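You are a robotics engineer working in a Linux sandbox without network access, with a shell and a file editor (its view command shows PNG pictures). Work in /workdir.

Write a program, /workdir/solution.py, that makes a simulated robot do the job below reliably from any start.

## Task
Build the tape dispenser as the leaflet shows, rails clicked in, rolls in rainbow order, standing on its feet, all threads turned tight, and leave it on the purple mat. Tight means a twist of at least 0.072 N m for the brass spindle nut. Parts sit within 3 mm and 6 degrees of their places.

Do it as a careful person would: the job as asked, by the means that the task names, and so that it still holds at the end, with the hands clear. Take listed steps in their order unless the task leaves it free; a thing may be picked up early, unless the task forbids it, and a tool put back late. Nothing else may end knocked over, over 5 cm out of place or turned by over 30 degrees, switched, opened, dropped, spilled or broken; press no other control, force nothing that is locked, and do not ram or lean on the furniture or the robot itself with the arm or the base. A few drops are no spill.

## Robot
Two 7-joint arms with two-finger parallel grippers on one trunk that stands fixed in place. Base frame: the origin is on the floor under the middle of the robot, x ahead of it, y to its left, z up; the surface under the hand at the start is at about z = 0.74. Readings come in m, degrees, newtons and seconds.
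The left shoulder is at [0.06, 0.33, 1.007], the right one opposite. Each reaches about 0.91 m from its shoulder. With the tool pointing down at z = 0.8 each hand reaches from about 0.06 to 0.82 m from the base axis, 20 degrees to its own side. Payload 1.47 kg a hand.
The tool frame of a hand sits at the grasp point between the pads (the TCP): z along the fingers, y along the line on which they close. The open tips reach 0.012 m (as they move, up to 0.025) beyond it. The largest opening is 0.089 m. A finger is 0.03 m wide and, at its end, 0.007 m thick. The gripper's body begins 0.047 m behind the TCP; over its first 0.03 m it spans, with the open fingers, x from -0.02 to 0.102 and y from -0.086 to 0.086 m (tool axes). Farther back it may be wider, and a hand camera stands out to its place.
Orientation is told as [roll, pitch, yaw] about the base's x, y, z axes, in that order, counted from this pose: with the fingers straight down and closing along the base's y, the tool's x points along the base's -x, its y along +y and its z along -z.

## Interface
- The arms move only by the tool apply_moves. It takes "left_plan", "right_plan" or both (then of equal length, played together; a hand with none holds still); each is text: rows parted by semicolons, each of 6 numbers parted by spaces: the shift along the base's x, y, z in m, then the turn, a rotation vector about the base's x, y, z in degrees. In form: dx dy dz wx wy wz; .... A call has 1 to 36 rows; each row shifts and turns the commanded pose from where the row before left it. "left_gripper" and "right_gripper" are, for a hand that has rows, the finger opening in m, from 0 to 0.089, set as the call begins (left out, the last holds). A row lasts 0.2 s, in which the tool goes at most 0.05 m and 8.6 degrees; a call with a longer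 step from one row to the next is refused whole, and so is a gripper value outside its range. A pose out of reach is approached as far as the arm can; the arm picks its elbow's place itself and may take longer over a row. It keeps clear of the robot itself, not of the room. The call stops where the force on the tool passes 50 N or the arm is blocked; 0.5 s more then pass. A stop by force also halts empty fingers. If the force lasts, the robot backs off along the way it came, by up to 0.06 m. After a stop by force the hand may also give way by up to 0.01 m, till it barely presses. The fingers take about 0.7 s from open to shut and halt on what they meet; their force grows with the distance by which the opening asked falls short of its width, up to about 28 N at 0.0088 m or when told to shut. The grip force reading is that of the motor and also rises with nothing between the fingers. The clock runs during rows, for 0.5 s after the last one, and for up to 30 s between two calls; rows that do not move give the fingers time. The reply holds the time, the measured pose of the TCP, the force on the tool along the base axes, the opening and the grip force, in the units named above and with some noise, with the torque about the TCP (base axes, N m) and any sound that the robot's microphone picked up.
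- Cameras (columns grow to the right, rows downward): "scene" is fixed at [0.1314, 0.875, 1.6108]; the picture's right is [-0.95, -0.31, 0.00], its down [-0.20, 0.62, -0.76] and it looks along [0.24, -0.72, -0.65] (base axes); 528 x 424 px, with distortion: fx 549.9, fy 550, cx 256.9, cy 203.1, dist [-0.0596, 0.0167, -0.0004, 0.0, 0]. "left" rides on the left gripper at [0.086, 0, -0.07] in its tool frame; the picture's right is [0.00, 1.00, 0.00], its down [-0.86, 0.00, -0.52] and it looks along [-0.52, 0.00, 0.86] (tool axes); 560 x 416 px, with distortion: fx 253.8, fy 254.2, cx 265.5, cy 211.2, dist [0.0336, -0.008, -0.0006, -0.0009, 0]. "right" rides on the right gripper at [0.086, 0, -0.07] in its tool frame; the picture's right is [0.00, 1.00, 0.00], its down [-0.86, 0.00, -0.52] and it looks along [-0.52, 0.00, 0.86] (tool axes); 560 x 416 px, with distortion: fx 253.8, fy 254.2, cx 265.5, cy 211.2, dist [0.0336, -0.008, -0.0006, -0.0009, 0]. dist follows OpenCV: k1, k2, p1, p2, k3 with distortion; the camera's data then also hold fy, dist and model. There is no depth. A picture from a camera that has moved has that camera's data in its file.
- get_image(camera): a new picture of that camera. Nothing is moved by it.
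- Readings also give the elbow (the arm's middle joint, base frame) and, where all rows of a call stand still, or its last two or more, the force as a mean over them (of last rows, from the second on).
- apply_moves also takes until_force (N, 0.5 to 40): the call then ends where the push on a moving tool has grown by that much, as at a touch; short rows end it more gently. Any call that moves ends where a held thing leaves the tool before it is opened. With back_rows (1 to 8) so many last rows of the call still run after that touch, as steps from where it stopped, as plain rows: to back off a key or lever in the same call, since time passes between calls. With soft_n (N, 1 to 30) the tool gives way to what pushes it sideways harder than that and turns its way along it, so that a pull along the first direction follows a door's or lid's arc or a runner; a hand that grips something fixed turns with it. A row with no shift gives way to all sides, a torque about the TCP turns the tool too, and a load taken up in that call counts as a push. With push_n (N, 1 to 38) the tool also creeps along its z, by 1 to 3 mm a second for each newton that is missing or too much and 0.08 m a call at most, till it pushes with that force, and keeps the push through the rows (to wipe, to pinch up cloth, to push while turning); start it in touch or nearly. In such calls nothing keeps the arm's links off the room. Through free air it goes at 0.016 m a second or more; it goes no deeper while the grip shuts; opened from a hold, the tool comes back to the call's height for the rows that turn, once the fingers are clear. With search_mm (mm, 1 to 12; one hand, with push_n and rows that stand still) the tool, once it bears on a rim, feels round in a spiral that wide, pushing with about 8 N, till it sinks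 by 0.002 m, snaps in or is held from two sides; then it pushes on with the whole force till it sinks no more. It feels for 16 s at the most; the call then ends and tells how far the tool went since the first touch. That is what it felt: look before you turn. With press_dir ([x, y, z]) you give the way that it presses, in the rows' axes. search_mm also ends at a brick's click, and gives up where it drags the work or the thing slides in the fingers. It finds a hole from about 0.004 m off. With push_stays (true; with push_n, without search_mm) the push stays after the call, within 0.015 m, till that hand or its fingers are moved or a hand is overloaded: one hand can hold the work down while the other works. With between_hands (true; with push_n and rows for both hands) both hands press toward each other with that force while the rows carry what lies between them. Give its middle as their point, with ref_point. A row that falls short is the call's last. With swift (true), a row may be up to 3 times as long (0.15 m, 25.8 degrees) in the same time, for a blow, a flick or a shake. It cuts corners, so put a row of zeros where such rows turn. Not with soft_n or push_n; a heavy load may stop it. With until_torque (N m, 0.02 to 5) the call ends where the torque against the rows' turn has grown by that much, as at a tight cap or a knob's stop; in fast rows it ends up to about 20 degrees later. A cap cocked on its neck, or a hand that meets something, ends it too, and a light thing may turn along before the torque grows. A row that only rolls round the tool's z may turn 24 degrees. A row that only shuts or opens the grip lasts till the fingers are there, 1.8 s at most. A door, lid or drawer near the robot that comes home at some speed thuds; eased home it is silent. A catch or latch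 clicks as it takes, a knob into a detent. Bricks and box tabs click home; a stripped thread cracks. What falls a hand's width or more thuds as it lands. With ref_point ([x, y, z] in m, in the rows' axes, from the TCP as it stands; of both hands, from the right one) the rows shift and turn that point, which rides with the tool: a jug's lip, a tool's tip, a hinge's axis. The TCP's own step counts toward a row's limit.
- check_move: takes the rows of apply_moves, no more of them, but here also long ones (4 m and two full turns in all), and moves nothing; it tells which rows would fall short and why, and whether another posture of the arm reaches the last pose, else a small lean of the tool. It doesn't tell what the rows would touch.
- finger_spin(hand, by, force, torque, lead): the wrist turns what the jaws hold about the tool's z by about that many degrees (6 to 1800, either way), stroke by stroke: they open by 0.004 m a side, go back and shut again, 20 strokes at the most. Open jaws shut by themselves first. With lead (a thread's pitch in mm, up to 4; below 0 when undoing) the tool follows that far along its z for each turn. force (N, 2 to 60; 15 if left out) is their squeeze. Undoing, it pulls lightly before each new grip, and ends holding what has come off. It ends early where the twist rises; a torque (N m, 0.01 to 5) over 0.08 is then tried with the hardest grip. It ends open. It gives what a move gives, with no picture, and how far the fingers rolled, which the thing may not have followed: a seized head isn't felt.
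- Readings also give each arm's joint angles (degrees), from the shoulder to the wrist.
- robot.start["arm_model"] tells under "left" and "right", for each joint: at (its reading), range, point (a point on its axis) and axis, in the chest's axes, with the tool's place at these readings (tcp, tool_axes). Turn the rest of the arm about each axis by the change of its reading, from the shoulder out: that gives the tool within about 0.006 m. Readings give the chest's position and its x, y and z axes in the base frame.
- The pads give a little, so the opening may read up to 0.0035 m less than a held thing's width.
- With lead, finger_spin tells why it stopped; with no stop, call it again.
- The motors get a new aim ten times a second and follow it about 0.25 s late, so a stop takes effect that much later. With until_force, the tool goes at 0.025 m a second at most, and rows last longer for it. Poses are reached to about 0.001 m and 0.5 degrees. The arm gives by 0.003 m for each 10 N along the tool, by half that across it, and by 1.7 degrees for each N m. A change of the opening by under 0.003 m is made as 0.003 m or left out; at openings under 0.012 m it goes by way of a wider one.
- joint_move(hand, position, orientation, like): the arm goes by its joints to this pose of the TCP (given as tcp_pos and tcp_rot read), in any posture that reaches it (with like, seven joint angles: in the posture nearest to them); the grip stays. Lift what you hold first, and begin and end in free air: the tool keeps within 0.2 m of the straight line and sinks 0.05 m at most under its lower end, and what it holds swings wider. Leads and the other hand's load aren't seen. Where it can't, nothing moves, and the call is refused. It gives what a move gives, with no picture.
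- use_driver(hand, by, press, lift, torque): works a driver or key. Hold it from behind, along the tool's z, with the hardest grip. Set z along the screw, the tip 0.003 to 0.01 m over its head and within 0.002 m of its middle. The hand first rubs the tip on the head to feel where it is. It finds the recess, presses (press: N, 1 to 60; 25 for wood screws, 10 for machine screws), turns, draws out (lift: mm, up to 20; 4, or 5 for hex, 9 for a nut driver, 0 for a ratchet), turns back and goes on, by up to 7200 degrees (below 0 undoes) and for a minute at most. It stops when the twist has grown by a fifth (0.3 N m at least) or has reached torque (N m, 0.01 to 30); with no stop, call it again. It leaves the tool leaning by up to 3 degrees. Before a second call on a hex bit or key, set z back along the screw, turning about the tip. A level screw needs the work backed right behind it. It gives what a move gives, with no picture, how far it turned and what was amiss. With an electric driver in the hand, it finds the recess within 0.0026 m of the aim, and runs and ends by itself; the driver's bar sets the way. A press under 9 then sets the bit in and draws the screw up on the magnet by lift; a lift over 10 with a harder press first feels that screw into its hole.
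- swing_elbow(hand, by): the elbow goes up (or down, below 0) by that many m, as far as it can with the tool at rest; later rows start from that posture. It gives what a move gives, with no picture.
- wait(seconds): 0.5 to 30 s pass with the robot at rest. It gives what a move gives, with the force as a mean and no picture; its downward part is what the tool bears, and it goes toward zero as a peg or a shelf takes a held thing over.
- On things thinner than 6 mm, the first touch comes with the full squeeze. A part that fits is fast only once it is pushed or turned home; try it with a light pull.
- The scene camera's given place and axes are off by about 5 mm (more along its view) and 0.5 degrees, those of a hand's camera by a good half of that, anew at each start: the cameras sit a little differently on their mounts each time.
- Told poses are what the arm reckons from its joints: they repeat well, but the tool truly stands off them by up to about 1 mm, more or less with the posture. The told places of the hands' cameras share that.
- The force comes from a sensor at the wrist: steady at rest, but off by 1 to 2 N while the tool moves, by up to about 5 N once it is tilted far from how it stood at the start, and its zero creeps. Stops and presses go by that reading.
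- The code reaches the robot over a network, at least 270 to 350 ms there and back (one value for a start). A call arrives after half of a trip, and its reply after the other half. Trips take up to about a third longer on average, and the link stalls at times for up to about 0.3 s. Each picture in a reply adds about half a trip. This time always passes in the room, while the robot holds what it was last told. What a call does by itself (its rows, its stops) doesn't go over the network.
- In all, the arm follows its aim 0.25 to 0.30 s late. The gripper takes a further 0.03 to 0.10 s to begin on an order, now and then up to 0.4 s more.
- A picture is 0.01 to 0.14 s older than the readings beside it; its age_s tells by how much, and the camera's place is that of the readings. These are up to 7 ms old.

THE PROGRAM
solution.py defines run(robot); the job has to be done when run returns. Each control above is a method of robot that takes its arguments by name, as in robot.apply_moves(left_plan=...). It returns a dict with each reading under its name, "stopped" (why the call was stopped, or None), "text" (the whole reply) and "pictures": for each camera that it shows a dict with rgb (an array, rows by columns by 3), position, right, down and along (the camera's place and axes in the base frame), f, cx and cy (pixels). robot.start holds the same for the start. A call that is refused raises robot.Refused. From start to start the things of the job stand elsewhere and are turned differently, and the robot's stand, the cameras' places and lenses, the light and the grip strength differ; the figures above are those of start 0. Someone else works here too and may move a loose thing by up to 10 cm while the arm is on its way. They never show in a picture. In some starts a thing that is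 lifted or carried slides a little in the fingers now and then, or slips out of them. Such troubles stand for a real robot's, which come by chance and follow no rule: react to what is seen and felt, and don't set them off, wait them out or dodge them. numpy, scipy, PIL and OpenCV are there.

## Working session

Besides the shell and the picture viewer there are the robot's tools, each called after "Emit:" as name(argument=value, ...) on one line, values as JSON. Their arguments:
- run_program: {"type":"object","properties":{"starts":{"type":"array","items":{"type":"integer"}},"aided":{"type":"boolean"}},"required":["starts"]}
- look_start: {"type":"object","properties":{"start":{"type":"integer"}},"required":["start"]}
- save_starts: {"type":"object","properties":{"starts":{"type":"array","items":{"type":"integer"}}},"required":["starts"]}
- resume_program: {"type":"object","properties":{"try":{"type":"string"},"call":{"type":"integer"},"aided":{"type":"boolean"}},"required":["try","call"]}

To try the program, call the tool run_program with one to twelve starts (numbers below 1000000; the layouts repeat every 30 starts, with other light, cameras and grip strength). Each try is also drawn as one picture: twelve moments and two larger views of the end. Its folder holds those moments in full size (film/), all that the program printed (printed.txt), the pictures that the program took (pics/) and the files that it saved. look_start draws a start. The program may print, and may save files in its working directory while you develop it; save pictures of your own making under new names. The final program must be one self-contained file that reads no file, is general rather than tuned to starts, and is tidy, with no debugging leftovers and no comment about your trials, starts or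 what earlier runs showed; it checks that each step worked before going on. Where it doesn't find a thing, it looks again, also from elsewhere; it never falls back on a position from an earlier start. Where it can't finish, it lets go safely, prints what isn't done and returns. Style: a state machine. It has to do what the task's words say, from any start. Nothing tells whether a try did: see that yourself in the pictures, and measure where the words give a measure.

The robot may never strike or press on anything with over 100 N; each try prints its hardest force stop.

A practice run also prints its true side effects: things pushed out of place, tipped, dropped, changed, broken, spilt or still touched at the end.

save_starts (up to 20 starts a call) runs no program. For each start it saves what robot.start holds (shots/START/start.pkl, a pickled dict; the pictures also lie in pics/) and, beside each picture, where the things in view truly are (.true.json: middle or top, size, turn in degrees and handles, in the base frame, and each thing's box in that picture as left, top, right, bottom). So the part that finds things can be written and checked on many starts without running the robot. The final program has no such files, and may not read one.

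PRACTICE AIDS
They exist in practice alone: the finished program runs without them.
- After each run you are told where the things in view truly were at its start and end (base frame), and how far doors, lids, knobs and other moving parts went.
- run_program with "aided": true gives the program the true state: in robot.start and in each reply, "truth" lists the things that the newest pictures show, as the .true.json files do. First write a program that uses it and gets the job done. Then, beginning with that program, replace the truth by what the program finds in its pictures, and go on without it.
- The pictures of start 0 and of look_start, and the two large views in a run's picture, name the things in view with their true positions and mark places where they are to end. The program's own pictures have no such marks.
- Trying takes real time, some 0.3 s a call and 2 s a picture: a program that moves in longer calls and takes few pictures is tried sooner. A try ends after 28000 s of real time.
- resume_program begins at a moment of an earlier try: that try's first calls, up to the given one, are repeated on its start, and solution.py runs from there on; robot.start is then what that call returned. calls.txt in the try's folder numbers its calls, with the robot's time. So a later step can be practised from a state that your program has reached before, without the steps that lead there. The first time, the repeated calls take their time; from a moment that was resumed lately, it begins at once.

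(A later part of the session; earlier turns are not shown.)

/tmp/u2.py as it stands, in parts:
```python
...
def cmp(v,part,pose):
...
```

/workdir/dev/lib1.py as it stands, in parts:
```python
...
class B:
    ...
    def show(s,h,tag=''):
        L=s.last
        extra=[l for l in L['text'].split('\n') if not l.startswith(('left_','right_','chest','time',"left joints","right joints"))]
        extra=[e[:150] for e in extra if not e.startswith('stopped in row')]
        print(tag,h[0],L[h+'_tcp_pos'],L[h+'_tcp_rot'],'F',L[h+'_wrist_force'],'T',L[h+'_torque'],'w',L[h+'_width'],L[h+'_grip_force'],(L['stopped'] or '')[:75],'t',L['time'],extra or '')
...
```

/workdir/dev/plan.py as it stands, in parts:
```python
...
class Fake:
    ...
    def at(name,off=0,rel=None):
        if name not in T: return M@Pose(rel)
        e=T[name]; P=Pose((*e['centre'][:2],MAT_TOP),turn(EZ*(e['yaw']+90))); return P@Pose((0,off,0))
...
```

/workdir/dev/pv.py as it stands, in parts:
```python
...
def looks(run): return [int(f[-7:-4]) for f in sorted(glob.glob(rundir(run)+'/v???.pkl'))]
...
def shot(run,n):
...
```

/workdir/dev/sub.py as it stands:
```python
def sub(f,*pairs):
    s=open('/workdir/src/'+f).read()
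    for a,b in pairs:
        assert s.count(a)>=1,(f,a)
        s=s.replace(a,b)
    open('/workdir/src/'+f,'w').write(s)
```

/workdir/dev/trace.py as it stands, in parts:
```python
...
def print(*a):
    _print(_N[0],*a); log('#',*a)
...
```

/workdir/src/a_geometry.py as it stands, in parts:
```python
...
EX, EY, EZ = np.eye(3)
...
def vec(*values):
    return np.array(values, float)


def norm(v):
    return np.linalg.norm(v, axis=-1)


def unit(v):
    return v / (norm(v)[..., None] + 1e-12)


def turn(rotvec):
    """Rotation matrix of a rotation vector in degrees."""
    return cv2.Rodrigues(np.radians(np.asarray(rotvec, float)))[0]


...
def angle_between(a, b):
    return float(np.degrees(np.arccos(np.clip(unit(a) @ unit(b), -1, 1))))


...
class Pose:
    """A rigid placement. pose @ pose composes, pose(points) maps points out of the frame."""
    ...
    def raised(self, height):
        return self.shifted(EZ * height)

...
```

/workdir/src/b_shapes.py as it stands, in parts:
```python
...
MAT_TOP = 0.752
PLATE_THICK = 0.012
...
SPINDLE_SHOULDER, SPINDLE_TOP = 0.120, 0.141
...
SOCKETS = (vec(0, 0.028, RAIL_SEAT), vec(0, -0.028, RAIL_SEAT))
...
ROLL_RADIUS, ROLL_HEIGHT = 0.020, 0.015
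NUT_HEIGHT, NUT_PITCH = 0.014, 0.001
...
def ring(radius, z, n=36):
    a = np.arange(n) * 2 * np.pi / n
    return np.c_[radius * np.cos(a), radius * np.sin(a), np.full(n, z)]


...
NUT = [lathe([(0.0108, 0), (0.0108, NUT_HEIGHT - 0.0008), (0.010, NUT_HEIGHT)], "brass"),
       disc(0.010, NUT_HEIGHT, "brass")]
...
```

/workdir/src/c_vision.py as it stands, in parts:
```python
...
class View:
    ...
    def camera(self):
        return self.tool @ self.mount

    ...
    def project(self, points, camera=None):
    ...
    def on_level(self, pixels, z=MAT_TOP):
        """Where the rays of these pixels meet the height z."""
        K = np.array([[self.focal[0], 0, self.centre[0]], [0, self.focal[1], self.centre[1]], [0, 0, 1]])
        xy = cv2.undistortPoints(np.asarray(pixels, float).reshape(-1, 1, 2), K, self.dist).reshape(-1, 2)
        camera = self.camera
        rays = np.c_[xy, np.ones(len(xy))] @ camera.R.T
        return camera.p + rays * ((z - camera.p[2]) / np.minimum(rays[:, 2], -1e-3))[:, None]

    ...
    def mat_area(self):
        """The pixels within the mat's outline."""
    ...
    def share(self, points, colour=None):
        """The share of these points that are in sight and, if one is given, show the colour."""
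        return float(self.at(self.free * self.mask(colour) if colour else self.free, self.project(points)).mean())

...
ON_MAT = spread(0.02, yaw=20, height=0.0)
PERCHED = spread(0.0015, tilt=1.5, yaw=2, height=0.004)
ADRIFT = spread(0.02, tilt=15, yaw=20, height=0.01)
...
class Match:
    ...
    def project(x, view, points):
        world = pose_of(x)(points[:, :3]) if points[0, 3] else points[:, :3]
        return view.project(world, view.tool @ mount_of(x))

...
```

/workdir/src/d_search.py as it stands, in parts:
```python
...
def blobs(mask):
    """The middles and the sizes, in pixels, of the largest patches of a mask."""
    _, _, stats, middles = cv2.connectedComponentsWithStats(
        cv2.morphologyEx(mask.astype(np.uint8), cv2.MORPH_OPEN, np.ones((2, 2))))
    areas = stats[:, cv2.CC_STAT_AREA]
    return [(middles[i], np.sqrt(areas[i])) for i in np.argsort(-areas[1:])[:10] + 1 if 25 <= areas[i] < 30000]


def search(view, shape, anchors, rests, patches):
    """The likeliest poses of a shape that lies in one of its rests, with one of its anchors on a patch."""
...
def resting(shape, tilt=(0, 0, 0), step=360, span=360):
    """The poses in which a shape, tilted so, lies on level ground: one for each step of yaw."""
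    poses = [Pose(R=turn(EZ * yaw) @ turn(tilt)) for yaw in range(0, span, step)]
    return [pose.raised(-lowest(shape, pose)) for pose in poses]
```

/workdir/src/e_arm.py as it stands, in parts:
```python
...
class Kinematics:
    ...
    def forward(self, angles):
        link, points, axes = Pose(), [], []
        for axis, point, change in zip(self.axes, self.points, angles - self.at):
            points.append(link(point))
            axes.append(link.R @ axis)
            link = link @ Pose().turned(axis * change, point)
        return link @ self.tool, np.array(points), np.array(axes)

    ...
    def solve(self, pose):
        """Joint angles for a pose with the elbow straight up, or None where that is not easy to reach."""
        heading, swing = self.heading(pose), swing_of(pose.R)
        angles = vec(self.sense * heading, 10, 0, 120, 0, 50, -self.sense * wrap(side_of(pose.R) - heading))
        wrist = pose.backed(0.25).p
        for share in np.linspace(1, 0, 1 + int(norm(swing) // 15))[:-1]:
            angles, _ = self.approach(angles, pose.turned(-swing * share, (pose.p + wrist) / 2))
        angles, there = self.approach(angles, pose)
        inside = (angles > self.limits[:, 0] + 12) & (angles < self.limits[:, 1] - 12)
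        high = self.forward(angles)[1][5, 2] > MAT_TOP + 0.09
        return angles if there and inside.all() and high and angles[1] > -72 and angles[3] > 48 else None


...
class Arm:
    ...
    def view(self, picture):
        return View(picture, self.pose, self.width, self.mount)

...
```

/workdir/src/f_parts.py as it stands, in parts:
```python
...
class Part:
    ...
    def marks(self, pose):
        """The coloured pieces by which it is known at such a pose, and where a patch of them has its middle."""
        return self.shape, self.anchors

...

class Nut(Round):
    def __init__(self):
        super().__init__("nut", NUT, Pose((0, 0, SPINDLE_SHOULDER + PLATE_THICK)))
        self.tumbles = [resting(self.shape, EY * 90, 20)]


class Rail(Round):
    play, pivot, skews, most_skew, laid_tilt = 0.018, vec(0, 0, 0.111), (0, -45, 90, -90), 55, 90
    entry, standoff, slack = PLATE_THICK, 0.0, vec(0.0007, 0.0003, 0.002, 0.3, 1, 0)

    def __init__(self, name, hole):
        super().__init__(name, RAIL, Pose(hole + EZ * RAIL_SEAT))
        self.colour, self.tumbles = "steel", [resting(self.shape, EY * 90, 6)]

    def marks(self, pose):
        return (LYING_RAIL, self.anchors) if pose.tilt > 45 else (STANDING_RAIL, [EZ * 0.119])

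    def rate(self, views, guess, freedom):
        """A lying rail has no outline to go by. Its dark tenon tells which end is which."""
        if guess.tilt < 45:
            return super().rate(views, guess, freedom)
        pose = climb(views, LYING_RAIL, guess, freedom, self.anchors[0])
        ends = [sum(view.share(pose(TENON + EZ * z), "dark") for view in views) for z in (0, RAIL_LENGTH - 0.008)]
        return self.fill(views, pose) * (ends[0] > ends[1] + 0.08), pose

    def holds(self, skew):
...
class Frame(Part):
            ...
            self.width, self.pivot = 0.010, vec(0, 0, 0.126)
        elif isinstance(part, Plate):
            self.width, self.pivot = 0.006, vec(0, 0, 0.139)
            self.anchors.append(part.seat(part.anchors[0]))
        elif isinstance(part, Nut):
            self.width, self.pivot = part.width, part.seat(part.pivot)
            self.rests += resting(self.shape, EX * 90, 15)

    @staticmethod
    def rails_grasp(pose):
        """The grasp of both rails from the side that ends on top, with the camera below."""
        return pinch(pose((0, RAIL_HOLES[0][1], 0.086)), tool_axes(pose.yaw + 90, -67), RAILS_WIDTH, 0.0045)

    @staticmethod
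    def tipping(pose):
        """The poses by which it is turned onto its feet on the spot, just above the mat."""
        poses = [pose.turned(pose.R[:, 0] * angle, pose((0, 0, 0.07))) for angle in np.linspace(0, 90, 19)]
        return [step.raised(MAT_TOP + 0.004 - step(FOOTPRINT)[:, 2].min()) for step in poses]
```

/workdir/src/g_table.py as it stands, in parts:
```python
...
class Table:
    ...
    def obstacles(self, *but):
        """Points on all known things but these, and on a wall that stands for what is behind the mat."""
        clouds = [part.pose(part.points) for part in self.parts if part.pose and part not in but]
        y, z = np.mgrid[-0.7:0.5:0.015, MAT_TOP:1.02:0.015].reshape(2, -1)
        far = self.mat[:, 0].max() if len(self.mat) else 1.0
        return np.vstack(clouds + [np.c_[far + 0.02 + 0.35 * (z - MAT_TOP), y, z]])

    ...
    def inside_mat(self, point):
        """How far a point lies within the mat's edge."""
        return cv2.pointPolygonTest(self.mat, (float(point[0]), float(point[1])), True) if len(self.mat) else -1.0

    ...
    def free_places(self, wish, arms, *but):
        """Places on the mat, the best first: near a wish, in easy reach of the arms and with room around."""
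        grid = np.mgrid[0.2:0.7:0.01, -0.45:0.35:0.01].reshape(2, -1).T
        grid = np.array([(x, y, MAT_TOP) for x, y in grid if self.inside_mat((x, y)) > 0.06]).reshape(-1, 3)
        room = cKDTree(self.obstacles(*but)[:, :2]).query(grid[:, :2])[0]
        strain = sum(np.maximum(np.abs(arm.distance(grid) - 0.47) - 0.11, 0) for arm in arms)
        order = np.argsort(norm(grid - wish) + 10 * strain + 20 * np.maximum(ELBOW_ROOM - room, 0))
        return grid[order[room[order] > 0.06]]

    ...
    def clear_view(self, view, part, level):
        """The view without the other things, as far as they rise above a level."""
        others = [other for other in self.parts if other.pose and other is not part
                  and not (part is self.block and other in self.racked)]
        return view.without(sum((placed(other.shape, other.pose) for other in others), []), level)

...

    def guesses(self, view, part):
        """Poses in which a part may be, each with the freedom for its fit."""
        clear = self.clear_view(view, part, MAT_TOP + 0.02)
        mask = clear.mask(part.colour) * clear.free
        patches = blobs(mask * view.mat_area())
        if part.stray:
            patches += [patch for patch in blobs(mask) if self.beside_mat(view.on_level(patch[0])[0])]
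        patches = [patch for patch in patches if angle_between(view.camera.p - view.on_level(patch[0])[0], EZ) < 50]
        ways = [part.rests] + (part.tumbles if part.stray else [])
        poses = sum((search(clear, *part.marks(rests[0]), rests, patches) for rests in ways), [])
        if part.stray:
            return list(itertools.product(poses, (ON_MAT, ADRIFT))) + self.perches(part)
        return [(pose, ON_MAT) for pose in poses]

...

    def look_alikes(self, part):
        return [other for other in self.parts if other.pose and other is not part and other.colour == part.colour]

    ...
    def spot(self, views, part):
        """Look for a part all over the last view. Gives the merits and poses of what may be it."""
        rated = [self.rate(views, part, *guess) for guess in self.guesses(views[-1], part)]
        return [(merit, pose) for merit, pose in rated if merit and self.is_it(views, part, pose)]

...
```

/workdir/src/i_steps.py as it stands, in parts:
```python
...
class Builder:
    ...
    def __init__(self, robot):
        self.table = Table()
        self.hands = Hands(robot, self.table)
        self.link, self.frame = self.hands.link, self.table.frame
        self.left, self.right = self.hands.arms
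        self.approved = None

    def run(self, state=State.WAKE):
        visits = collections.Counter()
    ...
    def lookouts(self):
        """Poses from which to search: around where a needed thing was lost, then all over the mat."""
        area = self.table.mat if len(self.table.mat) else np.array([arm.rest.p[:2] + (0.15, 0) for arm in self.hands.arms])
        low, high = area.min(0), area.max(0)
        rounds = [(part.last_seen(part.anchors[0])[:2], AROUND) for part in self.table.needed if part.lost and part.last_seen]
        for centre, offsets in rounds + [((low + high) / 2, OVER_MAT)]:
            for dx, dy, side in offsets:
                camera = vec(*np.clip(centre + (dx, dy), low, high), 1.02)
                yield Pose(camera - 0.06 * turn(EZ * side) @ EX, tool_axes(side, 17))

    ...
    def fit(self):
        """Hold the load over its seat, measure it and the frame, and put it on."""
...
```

```bash
cd /workdir && python - <<'E'
exec(open('dev/sub.py').read())
sub('f_parts.py',
('''class Nut(Round):
    def __init__(self):
        super().__init__("nut", NUT, Pose((0, 0, SPINDLE_SHOULDER + PLATE_THICK)))
        self.tumbles = [resting(self.shape, EY * 90, 20)]
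''','''class Nut(Round):
    """A cap nut. Its two ends are alike but for the hole."""

    skews = (0, -15, 15, -30, 30, 90, -60, -45, -135, -90, 180)

    def __init__(self):
        super().__init__("nut", NUT, Pose((0, 0, SPINDLE_SHOULDER + PLATE_THICK)))
        self.tumbles = [resting(self.shape, EY * 90, 20, 180)]

    def rate(self, views, guess, freedom):
        merit, pose = super().rate(views, guess, freedom)
        flipped = pose @ Pose(EZ * NUT_HEIGHT, turn(EX * 180))
        votes = sum(self.hole_vote(view, pose) - self.hole_vote(view, flipped) for view in views)
        return merit, pose if votes + 0.1 * pose.axis @ (self.pose or pose).axis > 0 else flipped

    @staticmethod
    def hole_vote(view, pose):
        """Above 0 where the underside at this pose shows a hole, below 0 where it is plain, 0 where it does not show."""
        middle, face = (pose(ring(radius, 0)) for radius in (0.0015, 0.0065))
        facing = -pose.axis @ unit(view.camera.p - pose.p)
        if facing < 0.25 or view.share(face) < 0.8 or view.at(view.glare, view.project(face)).mean() > 0.3:
            return 0.0
        darkest, usual = (view.at(view.value, view.project(points)) for points in (middle, face))
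        return facing if darkest.min() < 0.75 * np.median(usual) else -facing
'''),
('''    @staticmethod
    def rails_grasp(pose):''','''    def ledges(self):
        """The heights on it at which a falling part may come to rest."""
        stack = PLATE_THICK + ROLL_HEIGHT * sum(isinstance(part, Roll) for part in self.fitted)
        covered = any(isinstance(part, Plate) for part in self.fitted)
        return [SPINDLE_SHOULDER + PLATE_THICK] if covered else [stack, SPINDLE_SHOULDER]

    @staticmethod
    def rails_grasp(pose):'''))
s=open('src/g_table.py').read()
a=s.index('    def guesses(self, view, part):'); b=s.index('    def look_alikes(')
s=s[:a]+'''    def candidates(self, view, part, height, where):
        """Poses in which a part may lie so high above the mat, at the places that where allows."""
        clear = self.clear_view(view, part, MAT_TOP + height + 0.02)
        mask = clear.mask(part.colour) * clear.free
        places = [(patch, view.on_level(patch[0], MAT_TOP + height)[0]) for patch in blobs(mask * where[0])]
        patches = [patch for patch, place in places if where[1](place) and angle_between(view.camera.p - place, EZ) < 50]
        ways = [[rest.raised(height) for rest in rests] for rests in [part.rests] + part.tumbles * part.stray]
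        return sum((search(clear, *part.marks(rests[0]), rests, patches) for rests in ways), [])

    def guesses(self, view, part):
        """Poses in which a part may be, each with the freedom for its fit."""
        poses = self.candidates(view, part, 0.0, (view.mat_area(), lambda place: True))
        if not part.stray:
            return [(pose, ON_MAT) for pose in poses]
        poses += self.candidates(view, part, 0.0, (1, self.beside_mat))
        frame, perches = self.frame.pose, []
        if part.seat and frame and norm((part.last_seen.p - frame.p)[:2]) < 0.12:
            for height in self.frame.ledges():
                poses += self.candidates(view, part, height, (1, lambda place: norm((place - frame.p)[:2]) < 0.06))
            perches += [frame @ part.seat.raised(z) for z in np.arange(0, part.entry - part.seat.p[2], 0.007)]
        if part in self.rails and self.block.pose:
            perches += [self.block.pose @ Pose(socket) for socket in SOCKETS]
        return list(itertools.product(poses, (ON_MAT, ADRIFT))) + [(pose, PERCHED) for pose in perches]

'''+s[b:]
open('src/g_table.py','w').write(s)
sub('g_table.py',
('''    def candidates(self, view, part, height, where):
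        """Poses in which a part may lie so high above the mat, at the places that where allows."""
        clear = self.clear_view(view, part, MAT_TOP + height + 0.02)
        mask = clear.mask(part.colour) * clear.free
        places = [(patch, view.on_level(patch[0], MAT_TOP + height)[0]) for patch in blobs(mask * where[0])]
        patches = [patch for patch, place in places if where[1](place) and angle_between(view.camera.p - place, EZ) < 50]
''','''    def candidates(self, view, part, height, allowed=None):
        """Poses in which a part may lie so high above the mat: within the mat, or else at the allowed places."""
        clear = self.clear_view(view, part, MAT_TOP + height + 0.02)
        patches = []
        for patch in blobs(clear.mask(part.colour) * clear.free * (1 if allowed else view.mat_area())):
            place = view.on_level(patch[0], MAT_TOP + height)[0]
            if angle_between(view.camera.p - place, EZ) < 50 and (not allowed or allowed(place)):
                patches.append(patch)
'''),
('''self.candidates(view, part, 0.0, (view.mat_area(), lambda place: True))''','''self.candidates(view, part, 0.0)'''),
('''0.0, (1, self.beside_mat))''','''0.0, self.beside_mat)'''),
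('''height, (1, lambda place: norm((place - frame.p)[:2]) < 0.06))''','''height, lambda place: norm((place - frame.p)[:2]) < 0.06)'''),
('''        room = cKDTree(self.obstacles(*but)[:, :2]).query(grid[:, :2])[0]
''','''        room = cKDTree(self.obstacles(*but)[:, :2]).query(grid[:, :2])[0]
        room = np.minimum(room, [self.inside_mat(point) + 0.03 for point in grid])
'''))
sub('e_arm.py',
('''        high = self.forward(angles)[1][5, 2] > MAT_TOP + 0.09
        return angles if there and inside.all() and high and angles[1] > -72 and angles[3] > 48 else None
''','''        wrist = self.forward(angles)[1][5]
        roomy = wrist[2] > MAT_TOP + 0.09 and wrist[0] > 0.12 and angles[1] > -72 and angles[3] > 48
        return angles if there and inside.all() and roomy else None
'''))
sub('i_steps.py',
('''                camera = vec(*np.clip(centre + (dx, dy), low, high), 1.02)
''','''                camera = vec(*np.clip(centre + (dx, dy) + self.chance.uniform(-0.02, 0.02, 2), low, high), 1.02)
'''),
('''        self.approved = None

    def run''','''        self.approved, self.chance = None, np.random.default_rng(0)

    def run'''))
E
python dev/plan.py | cut -c1-150 | grep -v "^[0-9]* [0-9.]*s \(move r \)\?L 0.[0-9]* R 0.[0-9]*\( [lr]-\?[0-9]*>-\?[0-9]*\)*$"
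cat > /tmp/w9.py <<'E'
exec(open('/tmp/u2.py').read())
for R in ('026_start4','026_start16'):
    for n in looks(R):
        if n<21: continue
        v=shot(R,n); t=v.table; T=[x for x in v.d['truth'] if x['name']=='brass spindle nut']
        t.nut.pose=None; t0=time.time(); rated=sorted(t.spot([v],t.nut),key=lambda e:-e[0])
        print(R,n,T[0]['tilt'],'%.1fs'%(time.time()-t0),t.nut.last_seen.axis,*['%.2f %s %s v%.1f|'%(m,cmp(v,t.nut,p)[4:21],np.round(p.axis,1),t.nut.hole_vote(v,p)) for m,p in rated[:2]])
E
python /tmp/w9.py
```

```text
026_start4 23 90 0.3s [-0.7584  0.4948  0.4242] 0.86 [-0.9 -0.2 -0.7]  [-0.8  0.6  0. ] v0.0| 0.82 [-0.8 -0.3 -0.7]  [-0.8  0.5  0. ] v0.0|
026_start4 25 90 0.1s [-0.7584  0.4948  0.4242] 0.91 [ 1.3 -0.3 -0.7]  [-0.8  0.6  0. ] v0.0| 0.90 [ 1.4 -0.3 -0.7]  [-0.8  0.5  0. ] v0.0|
026_start4 27 90 0.1s [-0.7584  0.4948  0.4242] 0.92 [ 0.5  0.  -0.7]  [-0.8  0.6  0. ] v0.0| 0.92 [ 0.5 -0.  -0.7]  [-0.8  0.6  0. ] v0.0|
026_start4 30 90 0.1s [-0.7584  0.4948  0.4242] 0.98 [-0.4 -0.1 -0.7]  [-0.8  0.6  0. ] v0.3| 0.98 [-0.3 -0.  -0.7]  [-0.8  0.5  0. ] v0.3|
026_start4 32 90 0.1s [-0.7584  0.4948  0.4242] 0.97 [ 0.4 -0.3 -0.7]  [-0.8  0.5  0. ] v0.6| 0.97 [ 0.4 -0.3 -0.7]  [-0.8  0.5  0. ] v0.6|
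026_start4 36 90 0.2s [-0.7584  0.4948  0.4242] 0.98 [ 0.3  0.9 -0.7]  [-0.8  0.5  0. ] v0.0| 0.98 [ 0.4  0.8 -0.7]  [-0.9  0.5  0. ] v0.0|
026_start4 38 90 0.1s [-0.7584  0.4948  0.4242] 0.95 [ 0.2  0.3 -0.7]  [-0.8  0.5  0. ] v0.0| 0.95 [ 0.1  0.2 -0.7]  [-0.8  0.5  0. ] v0.0|
026_start16 23 90 0.2s [-0.5473  0.7205  0.4258] 0.93 [-1.4 -1.1 -0.7]  [-0.6  0.8  0. ] v0.0| 0.90 [-1.6 -1.  -0.7]  [-0.6  0.8  0. ] v0.0|
026_start16 25 90 0.2s [-0.5473  0.7205  0.4258] 0.91 [ 0.6 -1.4 -0.7]  [-0.6  0.8  0. ] v0.0| 0.91 [ 0.6 -1.3 -0.7]  [-0.5  0.8  0. ] v0.0|
026_start16 27 90 0.1s [-0.5473  0.7205  0.4258] 0.87 [ 0.4 -0.6 -0.7]  [-0.6  0.8  0. ] v0.0| 0.87 [ 0.4 -0.6 -0.7]  [-0.6  0.8  0. ] v0.0|
026_start16 30 90 0.2s [-0.5473  0.7205  0.4258] 0.98 [-0.9 -0.1 -0.7]  [-0.6  0.8  0. ] v0.3| 0.98 [-0.9 -0.1 -0.7]  [-0.6  0.8  0. ] v0.3|
026_start16 32 90 0.1s [-0.5473  0.7205  0.4258] 0.99 [-0.1 -0.8 -0.7]  [-0.6  0.8  0. ] v0.6| 0.99 [-0.1 -0.8 -0.7]  [-0.6  0.8  0. ] v0.6|
026_start16 35 90 0.2s [-0.5473  0.7205  0.4258] 0.97 [ 0.3 -0.  -0.7]  [-0.6  0.8  0. ] v0.0| 0.94 [ 0.4 -0.1 -0.7]  [-0.6  0.8  0. ] v0.0|
026_start16 37 90 0.1s [-0.5473  0.7205  0.4258] 0.92 [-0.3 -1.1 -0.7]  [-0.6  0.8  0. ] v0.0| 0.89 [-0.  -0.9 -0.7]  [-0.6  0.8  0. ] v0.0|
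026_start16 50 180 0.2s [-0.3902  0.5141 -0.7638]
026_start16 52 180 0.2s [-0.3902  0.5141 -0.7638] 0.89 [ 1.  -0.8  0. ]  [-0. -0. -1.] v0.9| 0.85 [0.3 0.1 3.4] til [-0. -0. -1.] v0.9|
026_start16 54 180 0.1s [-0.3902  0.5141 -0.7638] 0.96 [0.1 0.1 0. ] til [-0. -0. -1.] v0.8| 0.84 [ 0.5 -0.5 -0.9]  [ 0.1 -0.1 -1. ] v0.9|
026_start16 57 180 0.1s [-0.3902  0.5141 -0.7638] 0.90 [-0.8 -0.   0. ]  [ 0. -0. -1.] v0.9| 0.85 [-3.   3.  -8.6]  [-0.1  0.1 -1. ] v1.0|
026_start16 59 180 0.1s [-0.3902  0.5141 -0.7638] 0.95 [-0.2  0.4  0. ]  [-0. -0. -1.] v0.7| 0.85 [-0.2  0.5  0.2]  [-0.1  0.1 -1. ] v0.8|
026_start16 62 180 0.2s [-0.3902  0.5141 -0.7638] 0.91 [0.7 0.3 0. ] til [-0. -0. -1.] v0.9| 0.85 [ 2.8  2.4 -7.6]  [ 0.1  0.1 -1. ] v1.0|
026_start16 64 180 0.1s [-0.3902  0.5141 -0.7638] 0.91 [-0.5 -0.8  0. ]  [-0. -0. -1.] v0.8| 0.85 [-0.2 -0.5 -0.6]  [ 0.  0. -1.] v0.8|
```

```bash
cd /workdir && ls && wc -l src/* && cat build.sh
```

```text
build.sh
dev
old
pics
runs
shots
solution.py
src
start0
tab.py
  114 src/a_geometry.py
  188 src/b_shapes.py
  273 src/c_vision.py
   80 src/d_search.py
  222 src/e_arm.py
  230 src/f_parts.py
  159 src/g_table.py
  183 src/h_hands.py
  381 src/i_steps.py
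 1830 total
#!/bin/bash
# build.sh [dev [extra files]] : concatenates src into solution.py
cd /workdir
python - "$@" <<'P'
import glob,sys
s="\n\n\n".join(open(f).read().strip("\n") for f in sorted(glob.glob("src/[a-z]_*.py")))+"\n"
if sys.argv[1:]:
    s+=open("dev/trace.py").read()
    for f in sys.argv[2:]: s+="\n"+open(f).read()
open("solution.py","w").write(s)
compile(s,"solution.py","exec")
P
```

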